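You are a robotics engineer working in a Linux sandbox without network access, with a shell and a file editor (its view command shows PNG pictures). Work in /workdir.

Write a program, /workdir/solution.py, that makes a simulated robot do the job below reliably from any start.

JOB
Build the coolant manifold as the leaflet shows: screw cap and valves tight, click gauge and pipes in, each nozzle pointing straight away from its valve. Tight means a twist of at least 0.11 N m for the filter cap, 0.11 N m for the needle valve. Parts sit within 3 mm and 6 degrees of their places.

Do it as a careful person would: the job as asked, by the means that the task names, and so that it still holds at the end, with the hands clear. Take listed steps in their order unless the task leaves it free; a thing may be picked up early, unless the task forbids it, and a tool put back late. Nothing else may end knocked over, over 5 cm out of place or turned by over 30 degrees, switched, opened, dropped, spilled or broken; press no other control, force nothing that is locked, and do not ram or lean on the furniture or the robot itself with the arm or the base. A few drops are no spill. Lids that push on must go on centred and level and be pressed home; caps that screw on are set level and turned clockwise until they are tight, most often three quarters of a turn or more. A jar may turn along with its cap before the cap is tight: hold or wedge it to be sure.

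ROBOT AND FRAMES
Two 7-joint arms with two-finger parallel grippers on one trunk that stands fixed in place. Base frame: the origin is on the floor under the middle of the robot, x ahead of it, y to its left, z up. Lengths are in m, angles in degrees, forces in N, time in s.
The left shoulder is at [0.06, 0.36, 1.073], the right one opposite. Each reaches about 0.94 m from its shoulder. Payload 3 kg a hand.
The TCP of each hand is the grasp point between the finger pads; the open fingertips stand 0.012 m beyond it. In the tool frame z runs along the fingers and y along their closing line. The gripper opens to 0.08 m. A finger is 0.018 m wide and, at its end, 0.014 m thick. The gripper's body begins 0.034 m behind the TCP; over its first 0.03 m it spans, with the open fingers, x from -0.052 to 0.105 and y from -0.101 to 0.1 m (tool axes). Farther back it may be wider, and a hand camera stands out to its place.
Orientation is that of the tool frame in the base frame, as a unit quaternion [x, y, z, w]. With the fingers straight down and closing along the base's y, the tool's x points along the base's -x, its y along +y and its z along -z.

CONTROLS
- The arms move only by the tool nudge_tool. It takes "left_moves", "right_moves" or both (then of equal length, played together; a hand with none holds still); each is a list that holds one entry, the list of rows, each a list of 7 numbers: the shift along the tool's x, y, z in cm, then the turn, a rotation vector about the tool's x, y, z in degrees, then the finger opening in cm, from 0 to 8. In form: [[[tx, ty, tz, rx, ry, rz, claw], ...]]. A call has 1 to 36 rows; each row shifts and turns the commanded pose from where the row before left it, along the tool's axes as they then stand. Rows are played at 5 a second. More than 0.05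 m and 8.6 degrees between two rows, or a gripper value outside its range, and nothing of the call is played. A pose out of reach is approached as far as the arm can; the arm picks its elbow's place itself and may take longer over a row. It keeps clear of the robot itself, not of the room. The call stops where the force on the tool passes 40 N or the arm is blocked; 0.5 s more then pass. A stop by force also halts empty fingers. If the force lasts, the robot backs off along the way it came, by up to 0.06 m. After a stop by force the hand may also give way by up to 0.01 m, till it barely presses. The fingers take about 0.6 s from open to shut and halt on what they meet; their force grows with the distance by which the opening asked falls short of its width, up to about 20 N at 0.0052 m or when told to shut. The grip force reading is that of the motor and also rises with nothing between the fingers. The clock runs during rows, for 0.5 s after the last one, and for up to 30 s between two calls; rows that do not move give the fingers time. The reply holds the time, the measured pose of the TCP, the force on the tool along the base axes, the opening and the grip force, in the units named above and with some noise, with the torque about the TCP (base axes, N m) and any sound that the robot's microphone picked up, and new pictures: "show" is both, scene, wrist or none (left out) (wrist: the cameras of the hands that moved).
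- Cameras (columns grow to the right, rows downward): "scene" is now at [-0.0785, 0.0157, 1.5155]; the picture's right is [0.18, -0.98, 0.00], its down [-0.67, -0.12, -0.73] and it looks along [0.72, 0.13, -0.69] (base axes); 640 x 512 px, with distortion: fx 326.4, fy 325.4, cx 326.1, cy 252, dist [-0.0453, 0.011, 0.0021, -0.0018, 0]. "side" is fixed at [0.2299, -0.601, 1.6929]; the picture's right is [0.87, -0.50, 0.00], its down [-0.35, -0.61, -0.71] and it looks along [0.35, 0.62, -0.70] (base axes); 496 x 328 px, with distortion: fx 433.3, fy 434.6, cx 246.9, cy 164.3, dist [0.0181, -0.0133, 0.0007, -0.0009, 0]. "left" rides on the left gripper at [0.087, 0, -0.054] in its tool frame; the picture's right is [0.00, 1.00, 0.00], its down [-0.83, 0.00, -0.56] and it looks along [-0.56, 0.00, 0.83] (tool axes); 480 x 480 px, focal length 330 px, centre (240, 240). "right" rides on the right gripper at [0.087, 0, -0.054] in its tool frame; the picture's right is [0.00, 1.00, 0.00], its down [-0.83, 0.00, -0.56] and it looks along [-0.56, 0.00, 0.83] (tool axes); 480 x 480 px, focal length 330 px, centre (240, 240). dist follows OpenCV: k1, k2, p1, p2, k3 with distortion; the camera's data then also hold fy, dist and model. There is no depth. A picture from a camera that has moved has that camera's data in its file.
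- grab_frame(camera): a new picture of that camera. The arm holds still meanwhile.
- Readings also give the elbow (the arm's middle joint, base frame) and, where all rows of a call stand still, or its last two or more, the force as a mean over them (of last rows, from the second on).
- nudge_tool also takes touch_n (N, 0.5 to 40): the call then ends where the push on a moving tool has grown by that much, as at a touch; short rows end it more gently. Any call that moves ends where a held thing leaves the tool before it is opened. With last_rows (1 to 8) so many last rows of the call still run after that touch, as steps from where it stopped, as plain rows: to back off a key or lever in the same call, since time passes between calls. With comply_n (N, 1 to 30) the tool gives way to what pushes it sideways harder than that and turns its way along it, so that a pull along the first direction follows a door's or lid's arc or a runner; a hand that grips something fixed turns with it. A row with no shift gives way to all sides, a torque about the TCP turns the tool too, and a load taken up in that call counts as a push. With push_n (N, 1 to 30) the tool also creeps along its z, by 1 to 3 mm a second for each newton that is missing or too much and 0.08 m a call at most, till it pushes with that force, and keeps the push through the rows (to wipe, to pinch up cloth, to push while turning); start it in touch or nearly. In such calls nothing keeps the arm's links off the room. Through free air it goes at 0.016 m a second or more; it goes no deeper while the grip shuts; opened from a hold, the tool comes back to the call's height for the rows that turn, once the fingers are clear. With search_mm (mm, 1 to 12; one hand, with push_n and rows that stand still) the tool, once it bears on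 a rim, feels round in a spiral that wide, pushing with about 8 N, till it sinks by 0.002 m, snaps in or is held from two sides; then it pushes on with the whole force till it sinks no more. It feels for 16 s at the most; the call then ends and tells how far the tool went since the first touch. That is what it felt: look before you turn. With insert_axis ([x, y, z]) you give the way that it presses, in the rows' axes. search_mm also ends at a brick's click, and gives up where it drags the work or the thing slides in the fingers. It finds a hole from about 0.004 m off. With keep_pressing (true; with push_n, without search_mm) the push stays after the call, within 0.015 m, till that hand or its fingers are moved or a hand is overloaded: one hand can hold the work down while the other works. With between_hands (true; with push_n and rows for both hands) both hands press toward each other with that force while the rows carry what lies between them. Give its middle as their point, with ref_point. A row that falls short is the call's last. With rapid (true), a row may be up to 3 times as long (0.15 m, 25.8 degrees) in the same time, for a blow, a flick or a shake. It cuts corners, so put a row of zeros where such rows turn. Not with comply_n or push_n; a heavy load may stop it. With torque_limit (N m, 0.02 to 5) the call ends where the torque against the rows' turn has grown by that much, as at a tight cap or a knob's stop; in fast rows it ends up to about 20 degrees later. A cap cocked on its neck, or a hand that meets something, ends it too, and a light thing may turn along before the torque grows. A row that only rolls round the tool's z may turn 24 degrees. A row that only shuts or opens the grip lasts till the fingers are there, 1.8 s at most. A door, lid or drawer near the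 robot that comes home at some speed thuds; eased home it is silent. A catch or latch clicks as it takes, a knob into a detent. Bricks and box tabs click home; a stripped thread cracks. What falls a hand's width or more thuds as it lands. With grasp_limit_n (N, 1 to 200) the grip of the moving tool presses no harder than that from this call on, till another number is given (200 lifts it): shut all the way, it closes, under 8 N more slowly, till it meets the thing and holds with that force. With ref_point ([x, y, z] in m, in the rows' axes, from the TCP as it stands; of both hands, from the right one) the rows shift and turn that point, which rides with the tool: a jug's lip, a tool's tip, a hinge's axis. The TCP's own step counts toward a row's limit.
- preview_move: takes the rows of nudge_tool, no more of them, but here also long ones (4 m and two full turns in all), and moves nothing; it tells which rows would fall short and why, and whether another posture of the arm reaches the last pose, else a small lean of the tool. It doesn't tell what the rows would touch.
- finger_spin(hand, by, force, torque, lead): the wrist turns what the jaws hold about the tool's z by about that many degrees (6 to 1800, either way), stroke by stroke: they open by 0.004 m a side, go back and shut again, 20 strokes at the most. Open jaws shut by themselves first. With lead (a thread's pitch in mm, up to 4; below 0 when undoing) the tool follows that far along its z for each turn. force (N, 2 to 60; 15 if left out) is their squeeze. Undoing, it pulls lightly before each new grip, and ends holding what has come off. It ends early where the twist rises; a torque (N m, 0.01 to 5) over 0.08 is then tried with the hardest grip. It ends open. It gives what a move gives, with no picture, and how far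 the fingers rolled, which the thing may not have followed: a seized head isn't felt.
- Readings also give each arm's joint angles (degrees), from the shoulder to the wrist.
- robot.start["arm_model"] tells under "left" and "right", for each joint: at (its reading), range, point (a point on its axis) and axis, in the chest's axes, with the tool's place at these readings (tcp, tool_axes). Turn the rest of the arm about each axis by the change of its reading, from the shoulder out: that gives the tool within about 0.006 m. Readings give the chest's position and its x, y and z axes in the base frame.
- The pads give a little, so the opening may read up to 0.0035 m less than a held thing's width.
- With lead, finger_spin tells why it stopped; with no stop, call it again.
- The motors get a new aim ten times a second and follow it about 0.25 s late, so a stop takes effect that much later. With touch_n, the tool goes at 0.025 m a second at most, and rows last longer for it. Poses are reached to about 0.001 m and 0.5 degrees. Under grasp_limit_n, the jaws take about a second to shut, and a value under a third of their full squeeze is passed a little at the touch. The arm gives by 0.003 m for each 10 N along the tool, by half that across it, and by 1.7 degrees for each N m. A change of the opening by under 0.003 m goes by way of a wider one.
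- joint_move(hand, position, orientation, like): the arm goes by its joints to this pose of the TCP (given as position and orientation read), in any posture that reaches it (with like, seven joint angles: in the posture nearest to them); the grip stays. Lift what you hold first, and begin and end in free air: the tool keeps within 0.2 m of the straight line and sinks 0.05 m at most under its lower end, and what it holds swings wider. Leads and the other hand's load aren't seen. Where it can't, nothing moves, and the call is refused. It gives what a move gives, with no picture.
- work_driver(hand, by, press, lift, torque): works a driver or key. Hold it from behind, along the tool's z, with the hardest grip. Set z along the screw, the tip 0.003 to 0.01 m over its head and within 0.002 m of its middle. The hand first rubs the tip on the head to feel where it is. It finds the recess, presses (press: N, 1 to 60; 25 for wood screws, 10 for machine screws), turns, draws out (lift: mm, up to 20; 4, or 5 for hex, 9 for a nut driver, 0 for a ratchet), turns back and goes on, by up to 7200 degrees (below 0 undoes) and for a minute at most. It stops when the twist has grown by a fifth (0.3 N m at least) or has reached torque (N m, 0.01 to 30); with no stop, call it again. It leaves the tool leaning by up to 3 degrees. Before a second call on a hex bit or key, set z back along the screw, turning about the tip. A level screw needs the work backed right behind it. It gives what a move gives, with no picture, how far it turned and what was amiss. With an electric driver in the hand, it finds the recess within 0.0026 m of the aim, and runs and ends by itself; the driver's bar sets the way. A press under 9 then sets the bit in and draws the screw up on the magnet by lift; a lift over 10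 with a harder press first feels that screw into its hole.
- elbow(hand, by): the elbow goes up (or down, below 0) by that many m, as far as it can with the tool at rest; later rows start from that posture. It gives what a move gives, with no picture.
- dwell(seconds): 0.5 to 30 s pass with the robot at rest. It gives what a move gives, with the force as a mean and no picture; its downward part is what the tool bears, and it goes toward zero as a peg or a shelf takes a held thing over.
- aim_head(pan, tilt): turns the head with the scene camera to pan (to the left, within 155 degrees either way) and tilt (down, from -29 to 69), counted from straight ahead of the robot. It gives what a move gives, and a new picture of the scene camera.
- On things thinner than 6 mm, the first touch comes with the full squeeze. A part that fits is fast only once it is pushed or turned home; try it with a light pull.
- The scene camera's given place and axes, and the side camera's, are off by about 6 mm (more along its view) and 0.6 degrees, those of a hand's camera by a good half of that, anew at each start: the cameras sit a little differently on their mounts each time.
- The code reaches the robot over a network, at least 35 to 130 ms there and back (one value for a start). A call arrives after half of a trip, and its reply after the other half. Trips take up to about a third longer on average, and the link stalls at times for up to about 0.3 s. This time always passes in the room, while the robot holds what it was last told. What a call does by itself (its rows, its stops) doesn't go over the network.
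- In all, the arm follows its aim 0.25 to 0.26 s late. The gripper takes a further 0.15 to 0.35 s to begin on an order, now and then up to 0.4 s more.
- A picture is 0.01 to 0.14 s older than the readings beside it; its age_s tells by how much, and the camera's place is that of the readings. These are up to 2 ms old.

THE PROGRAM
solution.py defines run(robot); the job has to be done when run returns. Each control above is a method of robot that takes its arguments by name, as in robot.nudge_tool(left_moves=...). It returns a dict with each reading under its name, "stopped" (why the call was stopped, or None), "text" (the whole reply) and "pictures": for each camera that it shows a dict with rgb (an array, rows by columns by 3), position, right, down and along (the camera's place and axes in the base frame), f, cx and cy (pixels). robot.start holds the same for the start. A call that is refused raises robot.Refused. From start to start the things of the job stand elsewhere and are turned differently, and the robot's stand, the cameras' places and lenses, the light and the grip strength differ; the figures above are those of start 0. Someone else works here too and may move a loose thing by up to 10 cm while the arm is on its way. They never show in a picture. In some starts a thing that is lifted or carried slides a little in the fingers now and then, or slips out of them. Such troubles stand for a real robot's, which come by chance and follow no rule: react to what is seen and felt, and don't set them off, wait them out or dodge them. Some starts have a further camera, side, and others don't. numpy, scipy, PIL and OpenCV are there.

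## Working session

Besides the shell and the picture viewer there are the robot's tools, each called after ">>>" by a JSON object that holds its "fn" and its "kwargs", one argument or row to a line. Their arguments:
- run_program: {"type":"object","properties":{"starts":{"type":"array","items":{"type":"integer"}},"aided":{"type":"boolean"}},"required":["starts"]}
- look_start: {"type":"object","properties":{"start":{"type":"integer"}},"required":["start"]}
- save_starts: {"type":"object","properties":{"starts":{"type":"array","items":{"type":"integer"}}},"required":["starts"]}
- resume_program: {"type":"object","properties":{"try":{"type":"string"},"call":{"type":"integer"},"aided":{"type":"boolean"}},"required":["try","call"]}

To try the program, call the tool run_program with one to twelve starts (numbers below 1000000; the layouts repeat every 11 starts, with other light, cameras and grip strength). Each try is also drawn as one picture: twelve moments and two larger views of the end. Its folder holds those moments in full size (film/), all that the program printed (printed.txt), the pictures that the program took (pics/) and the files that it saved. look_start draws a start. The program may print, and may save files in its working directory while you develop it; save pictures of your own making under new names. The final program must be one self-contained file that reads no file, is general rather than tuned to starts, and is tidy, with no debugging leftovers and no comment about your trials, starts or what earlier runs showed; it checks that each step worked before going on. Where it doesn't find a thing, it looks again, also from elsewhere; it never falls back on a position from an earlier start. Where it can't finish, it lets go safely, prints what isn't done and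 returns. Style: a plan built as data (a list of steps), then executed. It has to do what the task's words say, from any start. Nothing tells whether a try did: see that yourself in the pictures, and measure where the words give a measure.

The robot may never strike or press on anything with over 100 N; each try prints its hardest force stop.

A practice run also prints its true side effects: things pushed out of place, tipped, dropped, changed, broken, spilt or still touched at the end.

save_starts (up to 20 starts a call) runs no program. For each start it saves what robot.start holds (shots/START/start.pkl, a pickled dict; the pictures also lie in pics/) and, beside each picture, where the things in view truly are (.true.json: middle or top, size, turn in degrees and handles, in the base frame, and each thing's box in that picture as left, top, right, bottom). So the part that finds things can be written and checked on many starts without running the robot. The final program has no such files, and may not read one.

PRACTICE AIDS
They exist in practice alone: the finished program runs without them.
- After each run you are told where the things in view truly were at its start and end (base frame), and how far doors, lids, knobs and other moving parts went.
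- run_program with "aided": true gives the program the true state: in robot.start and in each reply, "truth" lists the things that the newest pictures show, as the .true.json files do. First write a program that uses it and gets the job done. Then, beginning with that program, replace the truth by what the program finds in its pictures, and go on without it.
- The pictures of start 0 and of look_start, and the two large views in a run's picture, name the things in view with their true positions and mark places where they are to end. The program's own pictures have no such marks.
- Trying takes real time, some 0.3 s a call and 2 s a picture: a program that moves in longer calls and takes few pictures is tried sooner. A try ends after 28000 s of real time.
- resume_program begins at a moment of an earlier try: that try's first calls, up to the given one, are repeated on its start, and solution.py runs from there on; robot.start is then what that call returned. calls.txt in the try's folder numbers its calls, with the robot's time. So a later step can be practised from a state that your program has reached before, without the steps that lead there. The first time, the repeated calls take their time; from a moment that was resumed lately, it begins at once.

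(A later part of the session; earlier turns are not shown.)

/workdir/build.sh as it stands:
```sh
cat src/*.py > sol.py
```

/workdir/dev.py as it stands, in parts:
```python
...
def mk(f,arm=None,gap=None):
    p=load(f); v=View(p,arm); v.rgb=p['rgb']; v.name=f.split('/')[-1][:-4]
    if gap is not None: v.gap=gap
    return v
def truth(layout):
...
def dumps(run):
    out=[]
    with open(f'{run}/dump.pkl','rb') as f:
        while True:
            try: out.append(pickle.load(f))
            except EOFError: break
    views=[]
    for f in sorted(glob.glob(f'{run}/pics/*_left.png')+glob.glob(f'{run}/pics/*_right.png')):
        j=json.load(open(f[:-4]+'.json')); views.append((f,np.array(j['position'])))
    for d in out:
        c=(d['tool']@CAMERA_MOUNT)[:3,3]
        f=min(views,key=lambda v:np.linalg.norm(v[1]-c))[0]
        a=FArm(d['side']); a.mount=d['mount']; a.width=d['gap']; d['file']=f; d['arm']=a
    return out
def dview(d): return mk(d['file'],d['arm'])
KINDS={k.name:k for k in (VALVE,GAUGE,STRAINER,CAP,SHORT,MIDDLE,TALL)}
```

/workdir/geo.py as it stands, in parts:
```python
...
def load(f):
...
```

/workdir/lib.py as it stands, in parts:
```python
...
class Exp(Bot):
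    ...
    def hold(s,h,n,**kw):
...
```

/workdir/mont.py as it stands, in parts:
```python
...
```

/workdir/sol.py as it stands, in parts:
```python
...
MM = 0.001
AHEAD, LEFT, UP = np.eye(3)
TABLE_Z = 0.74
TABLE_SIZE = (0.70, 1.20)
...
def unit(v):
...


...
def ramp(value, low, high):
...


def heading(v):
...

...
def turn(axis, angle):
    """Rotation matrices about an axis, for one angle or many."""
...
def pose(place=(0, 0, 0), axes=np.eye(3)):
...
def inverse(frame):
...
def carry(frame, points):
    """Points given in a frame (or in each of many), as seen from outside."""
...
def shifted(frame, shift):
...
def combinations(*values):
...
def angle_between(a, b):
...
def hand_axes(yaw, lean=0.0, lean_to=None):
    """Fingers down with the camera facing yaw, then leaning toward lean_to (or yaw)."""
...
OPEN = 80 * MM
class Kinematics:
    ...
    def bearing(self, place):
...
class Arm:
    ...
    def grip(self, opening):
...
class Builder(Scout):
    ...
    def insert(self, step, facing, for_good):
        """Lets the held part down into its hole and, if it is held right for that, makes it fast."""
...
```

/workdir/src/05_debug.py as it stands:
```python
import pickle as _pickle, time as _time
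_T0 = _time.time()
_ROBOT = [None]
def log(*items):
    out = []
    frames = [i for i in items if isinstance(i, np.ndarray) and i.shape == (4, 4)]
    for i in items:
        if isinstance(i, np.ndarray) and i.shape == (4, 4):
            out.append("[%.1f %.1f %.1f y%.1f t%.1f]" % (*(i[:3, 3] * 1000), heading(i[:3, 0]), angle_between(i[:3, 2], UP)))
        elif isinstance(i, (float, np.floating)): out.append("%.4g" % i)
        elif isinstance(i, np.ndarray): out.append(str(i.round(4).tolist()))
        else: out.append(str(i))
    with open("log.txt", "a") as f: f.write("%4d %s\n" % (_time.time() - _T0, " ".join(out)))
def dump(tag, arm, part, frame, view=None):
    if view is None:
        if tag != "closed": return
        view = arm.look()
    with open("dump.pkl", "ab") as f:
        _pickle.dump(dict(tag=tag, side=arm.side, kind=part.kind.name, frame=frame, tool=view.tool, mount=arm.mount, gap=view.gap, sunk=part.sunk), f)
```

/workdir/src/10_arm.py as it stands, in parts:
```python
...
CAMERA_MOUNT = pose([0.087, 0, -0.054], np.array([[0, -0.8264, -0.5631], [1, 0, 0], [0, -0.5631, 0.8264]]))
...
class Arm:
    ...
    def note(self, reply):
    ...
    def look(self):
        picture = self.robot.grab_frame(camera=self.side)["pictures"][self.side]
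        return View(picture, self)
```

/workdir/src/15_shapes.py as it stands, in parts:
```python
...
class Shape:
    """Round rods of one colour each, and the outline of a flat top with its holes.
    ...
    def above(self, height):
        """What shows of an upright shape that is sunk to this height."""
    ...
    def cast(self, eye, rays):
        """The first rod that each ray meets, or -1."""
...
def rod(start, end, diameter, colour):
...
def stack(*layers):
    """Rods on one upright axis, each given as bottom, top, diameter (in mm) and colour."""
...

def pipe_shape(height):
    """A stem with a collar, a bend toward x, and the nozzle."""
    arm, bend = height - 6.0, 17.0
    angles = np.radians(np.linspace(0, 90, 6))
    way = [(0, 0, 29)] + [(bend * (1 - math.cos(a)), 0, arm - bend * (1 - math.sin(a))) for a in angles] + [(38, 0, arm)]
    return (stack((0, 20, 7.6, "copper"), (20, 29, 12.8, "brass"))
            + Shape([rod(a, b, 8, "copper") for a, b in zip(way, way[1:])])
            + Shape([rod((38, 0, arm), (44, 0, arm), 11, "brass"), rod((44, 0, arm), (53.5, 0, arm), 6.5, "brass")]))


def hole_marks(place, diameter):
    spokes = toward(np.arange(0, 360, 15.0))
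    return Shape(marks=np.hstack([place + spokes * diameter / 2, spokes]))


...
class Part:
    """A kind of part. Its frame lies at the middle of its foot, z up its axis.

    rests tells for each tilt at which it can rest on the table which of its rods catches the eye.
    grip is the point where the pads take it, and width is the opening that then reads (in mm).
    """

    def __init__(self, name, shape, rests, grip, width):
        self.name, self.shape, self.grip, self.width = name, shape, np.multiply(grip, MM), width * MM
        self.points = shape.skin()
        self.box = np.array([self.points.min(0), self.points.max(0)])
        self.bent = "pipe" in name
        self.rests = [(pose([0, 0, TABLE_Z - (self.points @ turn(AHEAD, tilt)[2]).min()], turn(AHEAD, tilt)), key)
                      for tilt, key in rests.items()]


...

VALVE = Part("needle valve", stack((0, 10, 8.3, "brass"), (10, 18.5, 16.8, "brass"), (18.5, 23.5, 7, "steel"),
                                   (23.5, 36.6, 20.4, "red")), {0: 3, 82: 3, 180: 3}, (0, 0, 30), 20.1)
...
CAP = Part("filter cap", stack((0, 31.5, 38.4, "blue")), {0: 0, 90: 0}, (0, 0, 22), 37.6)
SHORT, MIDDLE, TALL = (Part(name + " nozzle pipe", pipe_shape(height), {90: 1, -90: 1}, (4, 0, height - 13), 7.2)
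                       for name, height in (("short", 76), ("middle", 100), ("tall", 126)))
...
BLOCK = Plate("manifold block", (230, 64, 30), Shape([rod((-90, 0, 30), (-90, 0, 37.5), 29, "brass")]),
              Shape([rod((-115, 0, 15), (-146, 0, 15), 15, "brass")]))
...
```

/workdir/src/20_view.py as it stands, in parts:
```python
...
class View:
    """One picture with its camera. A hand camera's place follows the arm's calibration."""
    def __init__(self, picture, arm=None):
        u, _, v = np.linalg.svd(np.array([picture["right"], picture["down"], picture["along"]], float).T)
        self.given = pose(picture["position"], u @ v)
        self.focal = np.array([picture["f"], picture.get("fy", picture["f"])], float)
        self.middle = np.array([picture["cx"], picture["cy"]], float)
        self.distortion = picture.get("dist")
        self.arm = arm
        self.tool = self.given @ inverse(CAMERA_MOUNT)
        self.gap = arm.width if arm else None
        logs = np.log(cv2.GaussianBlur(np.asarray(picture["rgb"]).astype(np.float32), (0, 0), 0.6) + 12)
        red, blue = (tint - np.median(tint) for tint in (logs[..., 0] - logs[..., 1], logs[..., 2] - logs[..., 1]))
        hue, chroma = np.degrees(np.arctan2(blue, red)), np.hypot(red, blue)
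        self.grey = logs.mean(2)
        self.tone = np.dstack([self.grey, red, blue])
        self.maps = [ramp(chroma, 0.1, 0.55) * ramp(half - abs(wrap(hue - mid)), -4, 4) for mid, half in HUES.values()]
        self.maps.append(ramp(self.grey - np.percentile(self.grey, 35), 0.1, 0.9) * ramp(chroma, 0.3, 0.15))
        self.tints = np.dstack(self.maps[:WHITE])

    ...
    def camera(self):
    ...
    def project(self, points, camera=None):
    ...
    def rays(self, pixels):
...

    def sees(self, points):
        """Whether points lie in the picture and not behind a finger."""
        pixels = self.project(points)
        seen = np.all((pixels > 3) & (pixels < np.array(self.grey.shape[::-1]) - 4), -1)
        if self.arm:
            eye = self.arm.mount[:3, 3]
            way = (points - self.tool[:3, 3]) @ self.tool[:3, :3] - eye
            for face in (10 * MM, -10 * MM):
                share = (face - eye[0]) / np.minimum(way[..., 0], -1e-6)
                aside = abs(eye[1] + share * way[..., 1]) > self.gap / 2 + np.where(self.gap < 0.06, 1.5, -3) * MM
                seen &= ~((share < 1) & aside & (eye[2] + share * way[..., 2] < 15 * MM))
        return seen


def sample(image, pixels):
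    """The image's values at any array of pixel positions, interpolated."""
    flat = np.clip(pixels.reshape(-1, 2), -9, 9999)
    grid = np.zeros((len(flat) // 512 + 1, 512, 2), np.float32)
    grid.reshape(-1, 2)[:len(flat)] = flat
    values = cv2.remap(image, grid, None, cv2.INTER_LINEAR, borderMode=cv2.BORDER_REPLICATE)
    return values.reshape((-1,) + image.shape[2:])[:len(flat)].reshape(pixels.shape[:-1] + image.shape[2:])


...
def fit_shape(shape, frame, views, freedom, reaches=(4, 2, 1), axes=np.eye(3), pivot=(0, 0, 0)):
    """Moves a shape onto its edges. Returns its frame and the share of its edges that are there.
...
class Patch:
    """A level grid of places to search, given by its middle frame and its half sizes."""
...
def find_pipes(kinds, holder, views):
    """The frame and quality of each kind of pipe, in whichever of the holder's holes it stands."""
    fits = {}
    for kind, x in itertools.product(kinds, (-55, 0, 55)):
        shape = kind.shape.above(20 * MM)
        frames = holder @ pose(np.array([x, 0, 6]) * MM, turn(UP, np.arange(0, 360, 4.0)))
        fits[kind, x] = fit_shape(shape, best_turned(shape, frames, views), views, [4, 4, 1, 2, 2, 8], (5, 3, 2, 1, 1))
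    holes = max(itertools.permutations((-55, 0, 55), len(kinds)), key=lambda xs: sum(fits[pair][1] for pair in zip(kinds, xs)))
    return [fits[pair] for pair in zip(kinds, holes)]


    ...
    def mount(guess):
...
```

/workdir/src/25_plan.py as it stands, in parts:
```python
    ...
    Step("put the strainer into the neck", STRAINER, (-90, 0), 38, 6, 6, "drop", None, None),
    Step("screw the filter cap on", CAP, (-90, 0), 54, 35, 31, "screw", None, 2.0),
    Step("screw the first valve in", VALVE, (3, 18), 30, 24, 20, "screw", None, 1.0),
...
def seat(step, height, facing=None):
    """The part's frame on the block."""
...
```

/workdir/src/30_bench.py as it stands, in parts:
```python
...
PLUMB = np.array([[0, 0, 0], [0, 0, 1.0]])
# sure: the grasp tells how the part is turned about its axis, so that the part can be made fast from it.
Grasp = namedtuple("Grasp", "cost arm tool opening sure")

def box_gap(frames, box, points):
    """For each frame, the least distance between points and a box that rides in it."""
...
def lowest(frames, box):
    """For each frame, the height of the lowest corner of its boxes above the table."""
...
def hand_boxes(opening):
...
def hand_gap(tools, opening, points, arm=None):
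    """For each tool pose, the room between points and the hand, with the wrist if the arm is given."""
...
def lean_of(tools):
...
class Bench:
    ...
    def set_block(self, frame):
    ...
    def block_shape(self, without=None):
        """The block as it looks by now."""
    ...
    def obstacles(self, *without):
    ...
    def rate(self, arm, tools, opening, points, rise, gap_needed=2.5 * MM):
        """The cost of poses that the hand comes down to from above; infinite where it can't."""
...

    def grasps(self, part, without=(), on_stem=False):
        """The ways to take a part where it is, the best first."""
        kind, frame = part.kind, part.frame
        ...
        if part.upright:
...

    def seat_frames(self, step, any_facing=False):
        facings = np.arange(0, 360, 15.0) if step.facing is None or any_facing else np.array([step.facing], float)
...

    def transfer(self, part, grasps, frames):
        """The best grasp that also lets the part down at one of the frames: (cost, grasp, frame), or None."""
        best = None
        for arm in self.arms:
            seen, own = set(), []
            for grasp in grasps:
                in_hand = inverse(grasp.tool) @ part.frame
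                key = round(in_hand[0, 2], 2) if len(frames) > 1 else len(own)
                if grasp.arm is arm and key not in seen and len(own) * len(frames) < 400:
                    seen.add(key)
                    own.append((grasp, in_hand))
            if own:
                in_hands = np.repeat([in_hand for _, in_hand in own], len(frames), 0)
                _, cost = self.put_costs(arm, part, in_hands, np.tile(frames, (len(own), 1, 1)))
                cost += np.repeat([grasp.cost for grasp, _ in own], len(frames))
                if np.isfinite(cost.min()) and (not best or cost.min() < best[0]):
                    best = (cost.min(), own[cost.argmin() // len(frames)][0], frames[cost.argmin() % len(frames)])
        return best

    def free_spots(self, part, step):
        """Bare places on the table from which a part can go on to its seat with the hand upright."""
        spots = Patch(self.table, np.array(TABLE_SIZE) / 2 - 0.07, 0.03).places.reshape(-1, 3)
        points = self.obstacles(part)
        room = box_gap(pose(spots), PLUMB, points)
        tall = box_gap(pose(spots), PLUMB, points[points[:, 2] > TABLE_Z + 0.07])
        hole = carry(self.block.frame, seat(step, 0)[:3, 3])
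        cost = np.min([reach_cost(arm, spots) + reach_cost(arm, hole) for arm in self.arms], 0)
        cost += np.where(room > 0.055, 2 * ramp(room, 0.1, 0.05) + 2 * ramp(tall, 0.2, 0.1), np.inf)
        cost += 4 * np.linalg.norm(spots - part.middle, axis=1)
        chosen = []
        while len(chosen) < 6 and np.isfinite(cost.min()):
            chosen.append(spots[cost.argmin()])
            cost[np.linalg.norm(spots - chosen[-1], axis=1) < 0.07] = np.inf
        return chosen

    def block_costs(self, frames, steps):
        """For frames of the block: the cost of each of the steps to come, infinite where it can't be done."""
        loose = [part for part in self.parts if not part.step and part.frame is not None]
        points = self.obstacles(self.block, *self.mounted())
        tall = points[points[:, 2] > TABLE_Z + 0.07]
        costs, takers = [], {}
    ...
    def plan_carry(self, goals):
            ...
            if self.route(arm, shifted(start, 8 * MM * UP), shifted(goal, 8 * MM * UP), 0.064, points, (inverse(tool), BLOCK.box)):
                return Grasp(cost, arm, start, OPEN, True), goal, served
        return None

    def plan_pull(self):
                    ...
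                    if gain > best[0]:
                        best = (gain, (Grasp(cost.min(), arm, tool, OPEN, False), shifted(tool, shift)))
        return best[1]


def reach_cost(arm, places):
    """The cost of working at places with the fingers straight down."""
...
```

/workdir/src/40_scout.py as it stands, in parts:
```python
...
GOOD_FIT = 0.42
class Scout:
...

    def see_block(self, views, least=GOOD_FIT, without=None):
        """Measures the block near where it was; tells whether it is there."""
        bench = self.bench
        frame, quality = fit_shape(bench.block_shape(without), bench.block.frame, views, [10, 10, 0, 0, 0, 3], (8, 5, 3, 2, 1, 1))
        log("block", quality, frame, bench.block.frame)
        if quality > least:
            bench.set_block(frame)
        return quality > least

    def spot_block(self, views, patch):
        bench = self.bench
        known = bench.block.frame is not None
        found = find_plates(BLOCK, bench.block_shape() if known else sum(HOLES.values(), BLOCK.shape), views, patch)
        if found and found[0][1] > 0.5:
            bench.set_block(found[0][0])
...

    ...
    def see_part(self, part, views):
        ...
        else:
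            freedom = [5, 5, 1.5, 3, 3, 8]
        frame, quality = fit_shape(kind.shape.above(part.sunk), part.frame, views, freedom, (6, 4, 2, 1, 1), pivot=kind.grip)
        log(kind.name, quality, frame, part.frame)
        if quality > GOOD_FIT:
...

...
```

View /tmp/a.png

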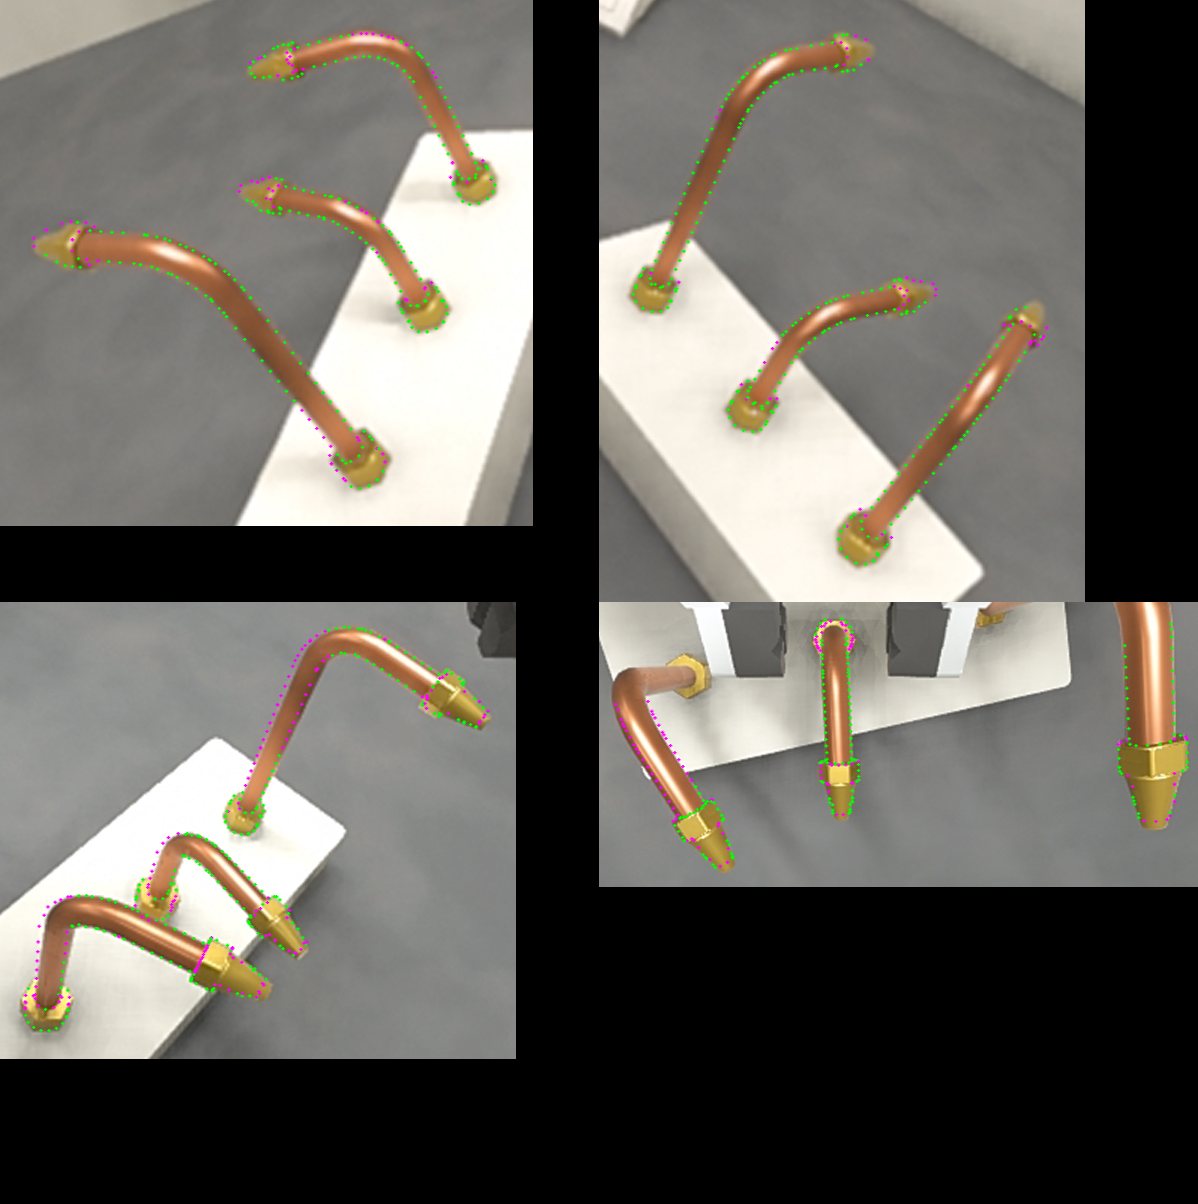

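```bash
cd /workdir; python3 - <<'EOF'
p='src/15_shapes.py'; s=open(p).read()
a=s.index('def pipe_shape'); b=s.index('def hole_marks')
s=s[:a]+'''def pipe_shape(height):
    """A stem with a collar, a bend toward x, and the nozzle."""
    arm, bend = height - 5.6, 18.0
    arc = [(bend * (1 - math.cos(a)), 0, arm - bend * (1 - math.sin(a))) for a in np.linspace(0, math.pi / 2, 6)]
    way = [(0, 0, 30.5)] + arc + [(38, 0, arm)]
    nozzle = ((38, 43.5, 11.2), (43.5, 50, 7), (50, 53.5, 5.4))
    return (stack((0, 20.5, 7.5, "copper"), (20.5, 30.5, 13.2, "brass"))
            + Shape([rod(a, b, 7.5, "copper") for a, b in zip(way, way[1:])])
            + Shape([rod((a, 0, arm), (b, 0, arm), diameter, "brass") for a, b, diameter in nozzle]))


'''+s[b:]
a=s.index('VALVE = Part('); b=s.index('SHORT, MIDDLE, TALL')
s=s[:a]+'''VALVE = Part("needle valve", stack((0, 11, 9.6, "brass"), (11, 19.2, 16.8, "brass"), (19.2, 23.8, 7, "steel"),
                                   (23.8, 35.9, 21.4, "red"), (35.9, 36.8, 18.8, "red")),
             {0: 3, 82: 3, 180: 3}, (0, 0, 30), 20.1)
GAUGE = Part("pressure gauge", stack((0, 1.7, 5, "brass"), (1.7, 13.5, 6.6, "brass"), (13.5, 35, 15.4, "brass"),
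                                     (35, 50.6, 39.8, "steel"), (50.6, 51.9, 38.4, "white")),
             {0: 4, 64: 2, 90: 2, 180: 2}, (0, 0, 44), 39.2)
STRAINER = Part("gauze strainer", stack((0, 4.6, 21.2, "white"), (4.6, 42.2, 22.3, "steel"),
                                        (42.2, 46.5, 22.4, "white"), (46.5, 47.8, 19.6, "white")),
                {0: 2, 90: 1}, (0, 0, 43), 21.6)
CAP = Part("filter cap", stack((0, 7, 38.6, "blue"), (7, 29.6, 39.6, "blue"), (29.6, 31.6, 35, "blue")),
           {0: 1, 90: 1}, (0, 0, 22), 37.6)
'''+s[b:]
open(p,'w').write(s)

p='src/20_view.py'; s=open(p).read()
s=s.replace('''        self.tool = self.given @ inverse(CAMERA_MOUNT)
        self.gap = arm.width if arm else None
''','''        self.load = Shape()
        if arm:
            self.tool, self.gap = pose(arm.tool[:3, 3], (self.given @ inverse(CAMERA_MOUNT))[:3, :3]), arm.width
''')
a=s.index('    def sees('); b=s.index('def sample(')
s=s[:a]+'''    def sees(self, points):
        """Whether points lie in the picture, and not behind a finger or what the fingers hold."""
        pixels = self.project(points)
        seen = np.all((pixels > 3) & (pixels < np.array(self.grey.shape[::-1]) - 4), -1)
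        if self.arm:
            eye = self.arm.mount[:3, 3]
            way = (points - self.tool[:3, 3]) @ self.tool[:3, :3] - eye
            for face in (10 * MM, -10 * MM):
                share = (face - eye[0]) / np.minimum(way[..., 0], -1e-6)
                aside, deep = abs(eye[1] + share * way[..., 1]) - self.gap / 2, eye[2] + share * way[..., 2]
                finger = (aside > (1.5 if self.gap < 0.06 else -3) * MM) & (aside < np.maximum(17 * MM, 6 * MM - deep))
                seen &= ~((share < 1) & finger & (deep < 15 * MM))
        if len(self.load.rods):
            seen &= self.load.cast(self.camera[:3, 3], self.rays(pixels.reshape(-1, 2))).reshape(seen.shape) < 0
        return seen


'''+s[b:]
open(p,'w').write(s)

p='src/10_arm.py'; s=open(p).read()
s=s.replace('''        picture = self.robot.grab_frame(camera=self.side)["pictures"][self.side]
        return View(picture, self)''','''        return View(self.note(self.robot.grab_frame(camera=self.side))["pictures"][self.side], self)''')
open(p,'w').write(s)

p='dev.py'; s=open(p).read()
s=s.replace("p=load(f); v=View(p,arm);","""p=load(f)
    if arm: arm.tool=View(p).given@inverse(CAMERA_MOUNT); arm.tool=arm.tool@pose(getattr(arm,'off',np.zeros(3)))
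    v=View(p,arm);""")
s=s.replace("a.width=d['gap']; d['file']=f;","a.width=d['gap']; j=load(f); a.off=(inverse(View(j).given@inverse(CAMERA_MOUNT))@d['tool'])[:3,3]; d['file']=f;")
s=s.replace("""        f=min(views,key=lambda v:np.linalg.norm(v[1]-c))[0]""","""        f=min(views,key=lambda v:np.linalg.norm(v[1]-c))[0] if 'n' not in d else views[d['n']+2][0]""")
open(p,'w').write(s)
EOF
sh build.sh; cat > /tmp/s1.py <<'EOF'
import sys; sys.path.insert(0,'/workdir')
from dev import *
for run in ('009_start4','010_start4','010_start6'):
  for d in dumps('/workdir/runs/'+run):
    if d['tag']=='check': continue
    v=dview(d); k=KINDS[d['kind']]; sh=k.shape.above(.02 if k.bent else 0)
    y=v.tool[:3,1]; ax=np.column_stack([unit(np.cross(y,UP)),y,UP])
    piv=inverse(d['frame'])[:3,3]
    if d['tag']=='closed':
        F=v.tool@d['frame']; F[2,3]=.746 if k.bent else .74
        F1,q=fit_shape(sh,F,[v],[1,.3,.1,0,.2,0],(2,1,.7),ax,piv)
        base=[inverse(v.tool)@fit_shape(sh,F1,[v],fr,(2,1,.7),ax,piv)[0] for fr in([.3,.1,5,0,.1,0],[1.5,.1,5,0,1,0])]
        print(d['kind'],'closed q%.2f'%q,((F1-F)[:3,3]@ax*1000).round(1),[((v.tool@b-F1)[:3,3]@ax*1000).round(1) for b in base])
    else:
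        out=[]
        for b,fr in zip(base,([.3,.1,5,0,.1,0],[1.5,.1,5,0,1,0])):
            F=v.tool@b; G,q=fit_shape(sh,F,[v],fr,(6,4,2,1,.7,.7),ax,piv)
            out.append('q%.2f %s %.1f'%(q,((G-F)[:3,3]@ax*1000).round(1),angle_between(G[:3,2],F[:3,2])))
        print('     held',*out,sep='   ')
EOF
python3 /tmp/s1.py
```

```text
gauze strainer closed q0.81 [-0.2  0.3 -0.1] [array([ 0.4,  0. , -0.4]), array([ 0.8,  0. , -0.6])]
     held   q0.86 [ 0.1  0.  -0.1] 0.0   q0.87 [-0.   0.   0.1] 0.4
     held   q0.80 [ 0.1  0.  -0.2] 0.0   q0.79 [ 1.3  0.  -0.6] 0.9
     held   q0.80 [ 0.1  0.  -0.2] 0.0   q0.79 [ 1.1  0.  -0.5] 0.8
gauze strainer closed q0.40 [ 0.5 -0.2 -0. ] [array([ 0., -0., -0.]), array([ 0.2,  0. , -0.2])]
     held   q0.58 [ 0.2  0.  -0.1] 0.0   q0.59 [ 0.7  0.  -0.9] 0.3
     held   q0.58 [ 0.3  0.  -0.2] 0.0   q0.60 [ 1.2  0.  -0.4] 0.8
     held   q0.57 [ 0.3  0.  -0.3] 0.0   q0.61 [ 1.4  0.  -0.4] 1.1
gauze strainer closed q0.39 [ 0.1 -0.1 -0. ] [array([ 0., -0., -0.]), array([ 1.7, -0. , -1.6])]
     held   q0.55 [ 0.4 -0.1  1.2] 0.1   q0.64 [ 1.8  0.1 -0.8] 0.8
gauze strainer closed q0.83 [ 1.4 -0.  -0. ] [array([ 0.1, -0. , -0.1]), array([ 0.4,  0. , -0.2])]
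     held   q0.85 [ 0.2  0.  -0.2] 0.0   q0.85 [ 0.6  0.  -0.4] 0.0
filter cap closed q0.81 [-0.3  0.2  0.1] [array([-0.1,  0. ,  0.1]), array([0.1, 0. , 0. ])]
     held   q0.80 [ 0.4  0.  -0.4] 0.0   q0.80 [ 0.6  0.  -0.5] 0.4
needle valve closed q0.80 [ 0.3 -0.2  0. ] [array([-0., -0.,  0.]), array([-0.2, -0. ,  0.1])]
     held   q0.79 [ 0.2 -0.  -0.4] 0.0   q0.82 [ 1.5 -0.  -1. ] 0.7
needle valve closed q0.73 [ 0.7 -0.2  0. ] [array([-0., -0.,  0.]), array([-0., -0.,  0.])]
     held   q0.79 [ 0.4 -0.1 -0.4] 0.0   q0.82 [ 1.8 -0.  -1.1] 0.2
needle valve closed q0.78 [-0.2 -0.1  0. ] [array([-0.1, -0. ,  0.1]), array([-0.3, -0. ,  0.2])]
     held   q0.79 [ 0.6  0.  -0.6] 0.0   q0.81 [ 1.7 -0.  -1.5] 0.5
pressure gauge closed q0.79 [ 0.4 -0.2 -0.1] [array([ 0.2,  0. , -0.2]), array([ 0.6,  0. , -0.4])]
     held   q0.52 [-0.1 -0.  -3.2] 0.0   q0.70 [-1.4 -0.  -5. ] 2.7
short nozzle pipe closed q0.78 [-0.3  0.2  0. ] [array([ 0.1, -0. ,  0.3]), array([ 0.1, -0. ,  0.4])]
     held   q0.73 [-0.3  0.  -1. ] 0.0   q0.72 [-2.6  0.  -4.1] 1.4
     held   q0.76 [-0.7  0.   0.2] 0.0   q0.77 [-2.6  0.  -1.7] 1.3
     held   q0.74 [-0.7  0.   0.4] 0.0   q0.76 [-2.6  0.  -2.1] 1.1
     held   q0.76 [-0.8  0.   0.8] 0.0   q0.76 [-2.6  0.1 -0.9] 1.2
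     held   q0.74 [-0.9  0.1  1.1] 0.0   q0.76 [-2.6  0.1 -1.4] 1.0
     held   q0.73 [-0.9  0.1  1.2] 0.0   q0.75 [-2.5  0.1 -1.6] 0.8
     held   q0.67 [-0.8  0.1  2.5] 0.0   q0.70 [-2.6  0.1 -1.3] 0.6
     held   q0.76 [-0.9  0.   1.7] 0.0   q0.76 [-2.9  0.1 -0.9] 1.3
     held   q0.72 [-0.7  0.1  2.2] 0.0   q0.73 [-2.5  0.1 -0.8] 0.8
     held   q0.70 [-0.7  0.1  2.8] 0.0   q0.73 [-3.3  0.1 -1.5] 1.1
     held   q0.65 [-0.6  0.1  3.3] 0.0   q0.70 [-3.6  0.1 -1.8] 1.2
     held   q0.62 [-0.7  0.2  3. ] 0.0   q0.69 [-3.6  0.1 -2.4] 1.1
     held   q0.57 [-0.5  0.2  4. ] 0.0   q0.65 [-3.4  0.1 -2.3] 0.8
gauze strainer closed q0.87 [ 0.9 -0.  -0. ] [array([ 0.1,  0. , -0. ]), array([ 0.2, -0. , -0. ])]
     held   q0.85 [ 0.1 -0.1 -0.1] 0.0   q0.86 [ 1.3 -0.1 -0.5] 0.5
filter cap closed q0.87 [ 0.1  0.4 -0. ] [array([ 0.,  0., -0.]), array([ 0.1,  0. , -0.1])]
     held   q0.77 [ 0.7  0.1 -0.7] 0.0   q0.79 [ 1.6 -0.1 -1.3] 0.8
needle valve closed q0.77 [ 0.2 -0.2 -0. ] [array([ 0.1, -0. , -0.1]), array([ 0.3, -0. , -0.4])]
     held   q0.82 [ 0.2  0.  -0. ] 0.0   q0.81 [ 0.4  0.  -0.1] 0.4
needle valve closed q0.80 [ 0.2 -0.2 -0. ] [array([ 0.2, -0. , -0.1]), array([ 0.7, -0. , -0.3])]
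```

```bash
cd /workdir; python3 - <<'EOF'
def sub(p,pairs):
    s=open(p).read()
    for a,b in pairs:
        assert s.count(a)==1,(p,a,s.count(a))
        s=s.replace(a,b)
    open(p,'w').write(s)
def cut(p,a,b,new):
    s=open(p).read(); i=s.index(a); j=s.index(b,i+1); open(p,'w').write(s[:i]+new+s[j:])
open('/tmp/ed.py','w').write('''
def sub(p,pairs):
    p='/workdir/src/'+p
    s=open(p).read()
    for a,b in pairs:
        assert s.count(a)==1,(p,a,s.count(a))
        s=s.replace(a,b)
    open(p,'w').write(s)
def cut(p,a,b,new):
    p='/workdir/src/'+p
    s=open(p).read(); i=s.index(a); j=s.index(b,i+1) if b else len(s); open(p,'w').write(s[:i]+new+s[j:])
''')
EOF
python3 - <<'EOF'
exec(open('/tmp/ed.py').read())
sub('25_plan.py',[('54, 35, 31, "screw", None, 2.0','54, 35, 30.2, "screw", None, 1.5')])
open('/workdir/src/05_debug.py','w').write('''import pickle as _pickle, time as _time
_T0 = _time.time()
def log(*items):
    out = []
    for i in items:
        if isinstance(i, np.ndarray) and i.shape == (4, 4):
            out.append("[%.1f %.1f %.1f y%.1f t%.1f]" % (*(i[:3, 3] * 1000), heading(i[:3, 0]), angle_between(i[:3, 2], UP)))
        elif isinstance(i, (float, np.floating)): out.append("%.3g" % i)
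        elif isinstance(i, np.ndarray): out.append(str(i.round(4).tolist()))
        else: out.append(" ".join(str(i).split()))
    with open("log.txt", "a") as f: f.write("%4d %s\\n" % (_time.time() - _T0, " ".join(out)))
def dump(tag, arm, part, frame, view):
    with open("dump.pkl", "ab") as f:
        _pickle.dump(dict(tag=tag, side=arm.side, kind=part.kind.name, frame=frame, tool=view.tool, given=view.given, mount=arm.mount, gap=view.gap, sunk=part.sunk), f)


''')
# ---- parts: other places to grip
sub('15_shapes.py',[
('''    grip is the point where the pads take it, and width is the opening that then reads (in mm).
    """

    def __init__(self, name, shape, rests, grip, width):
        self.name, self.shape, self.grip, self.width = name, shape, np.multiply(grip, MM), width * MM
''','''    grip is the point where the pads take it, and width is the opening that then reads (in mm).
    spare lists other holds for when it lies: a point, the axis of the closing line, and the width.
    """

    def __init__(self, name, shape, rests, grip, width, spare):
        self.name, self.shape, self.grip, self.width = name, shape, np.multiply(grip, MM), width * MM
        self.spare = [(np.multiply(point, MM), axis, across * MM) for point, axis, across in spare]
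'''),
('(0, 0, 30), 20.1)','(0, 0, 30), 20.1, [((0, 0, 11), 0, 15.6), ((0, 0, 18.4), 2, 36.3)])'),
('(0, 0, 44), 39.2)','(0, 0, 44), 39.2, [((0, 0, 20), 0, 14.4), ((0, 0, 26), 2, 51.5)])'),
('(0, 0, 43), 21.6)','(0, 0, 43), 21.6, [((0, 0, 24), 0, 21.6), ((0, 0, 6), 0, 21.6), ((0, 0, 24), 2, 47.4)])'),
('(0, 0, 22), 37.6)','(0, 0, 22), 37.6, [((0, 0, 8), 0, 37.6), ((0, 0, 16), 2, 31.2)])'),
('(4, 0, height - 13), 7.2)','''(4, 0, height - 13), 7.2,
                            [((0, 0, 42), 0, 7.2), ((0, 0, 8), 0, 7.2), ((27, 0, height - 5.6), 2, 7.2)])'''),
])
sub('30_bench.py',[('"cost arm tool opening sure")','"cost arm tool width opening sure")'),
('Grasp(cost, arm, start, OPEN, True)','Grasp(cost, arm, start, BLOCK.size[1], OPEN, True)'),
('Grasp(cost.min(), arm, tool, OPEN, False)','Grasp(cost.min(), arm, tool, BLOCK.size[1], OPEN, False)'),
])
cut('30_bench.py','    def grasps(','    def seat_frames(','''    def grasps(self, part, without=(), spare=False):
        """The ways to take a part where it is, the best first; with spare, also the makeshift ones."""
        kind, frame = part.kind, part.frame
        stem = UP * max(42 * MM, kind.grip[2] - 18 * MM)
        all_round, any_lean = np.arange(0, 360, 15), np.arange(-60, 61, 5)
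        if part.upright and kind.bent:
            holds = [(kind.grip, kind.width, (0, 180), any_lean)] + [(stem, kind.width, all_round, any_lean)] * spare
        elif part.upright:
            holds = [(kind.grip, kind.width, all_round, (0, -10, 10, -20, 20, -30, 30, -40, 40, -48, 48))]
        elif angle_between(frame[:3, 2], -UP) < 12:
            holds = [(kind.grip, kind.width, all_round, (-45, 45, -25, 25, 0))]
        else:
            holds = [(point, width, np.array([0, 180]) + 45 * axis, any_lean[2:-2])
                     for point, axis, width in [(stem if kind.bent else kind.grip, 0, kind.width)] + kind.spare * spare]
        facing = heading(frame[:3, 0 if abs(frame[2, 2]) > 0.95 else 2])
        points, own = self.obstacles(part, *without), carry(frame, kind.points)
        found = []
        for play, penalty in ((7 * MM, 0.0), (4 * MM, 1.0), (2 * MM, 2.5)):
            for rank, (point, width, yaws, leans) in enumerate(holds):
                yaw, lean = combinations(facing + np.array(yaws), leans)
                axes, opening = hand_axes(yaw, lean), width + 2 * MM + 2 * play
                tools = pose(carry(frame, point) - 4 * MM * axes[:, :, 2], axes)
                tools = shifted(tools, UP * np.maximum(0, 1.6 * MM - lowest(tools, hand_boxes(opening)))[:, None])
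                tilt = angle_between(-axes[:, :, 2], frame[:3, 2])
                base = penalty + (rank > 0) + (np.minimum(tilt, 90) / 40) ** 2 + (lean / 60) ** 2 + 0.5 * (tilt > 5)
                base[hand_gap(tools, opening, own) < 1.5 * MM] = np.inf
                base[abs(carry(inverse(tools), carry(frame, point))[:, [0, 2]]).max(1) > 9 * MM] = np.inf
                sure = part.upright and not rank
                if kind.bent and sure:
                    base += 0.8 * (axes[:, :, 0] @ frame[:3, 0] > 0)
                elif kind.bent:
                    base[hand_gap(tools, width + 3.4 * MM, own) < 1 * MM] = np.inf
                for arm in self.arms:
                    cost = base + self.rate(arm, tools, opening, points, 0.045, min(2.5 * MM, play / 2))
                    found += [Grasp(c, arm, tool, width, opening, sure) for c, tool in zip(cost, tools) if np.isfinite(c)]
            if found and min(grasp.cost for grasp in found) < 2 + penalty:
                break
        return sorted(found, key=lambda grasp: grasp.cost)

    def put_costs(self, arm, part, in_hand, width, frames):
        """The costs of bringing a held part to each of the frames."""
        tools = frames @ inverse(in_hand)
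        cost = self.rate(arm, tools, width + 7 * MM, self.obstacles(part), 0.05, 1.5 * MM)
        return np.where(lean_of(tools) < 62, cost, np.inf)

''')
cut('30_bench.py','    def transfer(','    def block_costs(','''    def transfer(self, part, grasps, frames):
        """The best grasp that also lets the part down at one of the frames: (cost, grasp), or None."""
        groups = {}
        for grasp in grasps:
            in_hand = inverse(grasp.tool) @ part.frame
            group = groups.setdefault((grasp.arm, grasp.width), {})
            if len(group) * len(frames) < 400:
                group.setdefault(tuple(in_hand[:3, 2:].ravel().round(2)) if len(frames) > 1 else len(group), (grasp, in_hand))
        plans = []
        for (arm, width), group in groups.items():
            own, in_hands = zip(*group.values())
            cost = self.put_costs(arm, part, np.repeat(in_hands, len(frames), 0), width, np.tile(frames, (len(own), 1, 1)))
            plans += [(grasp.cost + best, grasp) for grasp, best in zip(own, cost.reshape(len(own), -1).min(1)) if np.isfinite(best)]
        return min(plans, key=lambda plan: plan[0], default=None)

    def table_frames(self, part, step):
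        """Frames for a part on bare places from which it can go on to its seat, in groups, the best first.

        It is stood up if it can stand; else it is laid with its foot away from the robot.
        """
        spots = Patch(self.table, np.array(TABLE_SIZE) / 2 - 0.08, 0.03).places.reshape(-1, 3)
        points = self.obstacles(part)
        room = box_gap(pose(spots), PLUMB, points)
        tall = box_gap(pose(spots), PLUMB, points[points[:, 2] > TABLE_Z + 0.05])
        hole = carry(self.block.frame, seat(step, 0)[:3, 3])
        costs = np.array([reach_cost(arm, spots) + reach_cost(arm, hole) for arm in self.arms])
        cost = costs.min(0) + np.where(room > 0.06, 2 * ramp(room, 0.11, 0.05) + 2 * ramp(tall, 0.2, 0.1), np.inf)
        cost += 4 * np.linalg.norm(spots - part.middle, axis=1)
        chosen = []
        while len(chosen) < 5 and np.isfinite(cost.min()):
            chosen.append(cost.argmin())
            cost[np.linalg.norm(spots - spots[chosen[-1]], axis=1) < 0.07] = np.inf
        rests = [rest for rest, _ in part.kind.rests if rest[2, 2] > -0.5]
        for rest, index in itertools.product(rests, chosen):
            yaws = np.arange(0, 360, 15.0)
            if rest[2, 2] < 0.99:
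                yaws = self.arms[costs[:, index].argmin()].model.bearing(spots[index]) + 180 - heading(rest[:3, 2]) + np.arange(-60, 61, 15)
            yield pose(spots[index] * [1, 1, 0], turn(UP, yaws)) @ shifted(rest, -carry(rest, part.kind.box.mean(0)) * [1, 1, 0])

''')
cut('40_scout.py','    def see_block(','    def spot_block(','''    def see_block(self, views, least=GOOD_FIT, without=None):
        """Measures the block near where it was; tells whether it is there."""
        bench = self.bench
        shape = bench.block_shape(without)
        frame, quality = fit_shape(shape, bench.block.frame, views, [2, 2, 0, 0, 0, 0.7], (2, 1, 1))
        if quality < 0.8:
            wide = fit_shape(shape, bench.block.frame, views, [10, 10, 0, 0, 0, 3], (8, 5, 3, 2, 1, 1))
            frame, quality = wide if wide[1] > quality + 0.03 else (frame, quality)
        log("block", quality, frame, bench.block.frame)
        if quality > least:
            bench.set_block(frame)
        return quality > least

''')
sub('40_scout.py',[('''        else:
            freedom = [5, 5, 1.5, 3, 3, 8]
''','''        elif part.upright:
            freedom = [5, 5, 0.5, 0.5, 0.5, 8]
        else:
            freedom = [5, 5, 1.5, 3, 3, 8]
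''')])
sub('20_view.py',[('[4, 4, 1, 2, 2, 8], (5, 3, 2, 1, 1)','[4, 4, 0.5, 0.5, 0.5, 8], (5, 3, 2, 1, 1)')])
EOF
grep -n "on_stem\|free_spots" src/*.py
```

```text
src/50_build.py:107:        return [pose(spot * [1, 1, 0], turn(UP, np.arange(0, 360, 15.0))) @ rest for spot in self.bench.free_spots(part, step)]
src/50_build.py:117:            grasps = sorted(grasps + bench.grasps(part, on_stem=True), key=lambda g: g.cost) if part.kind.bent and part.upright else grasps
```

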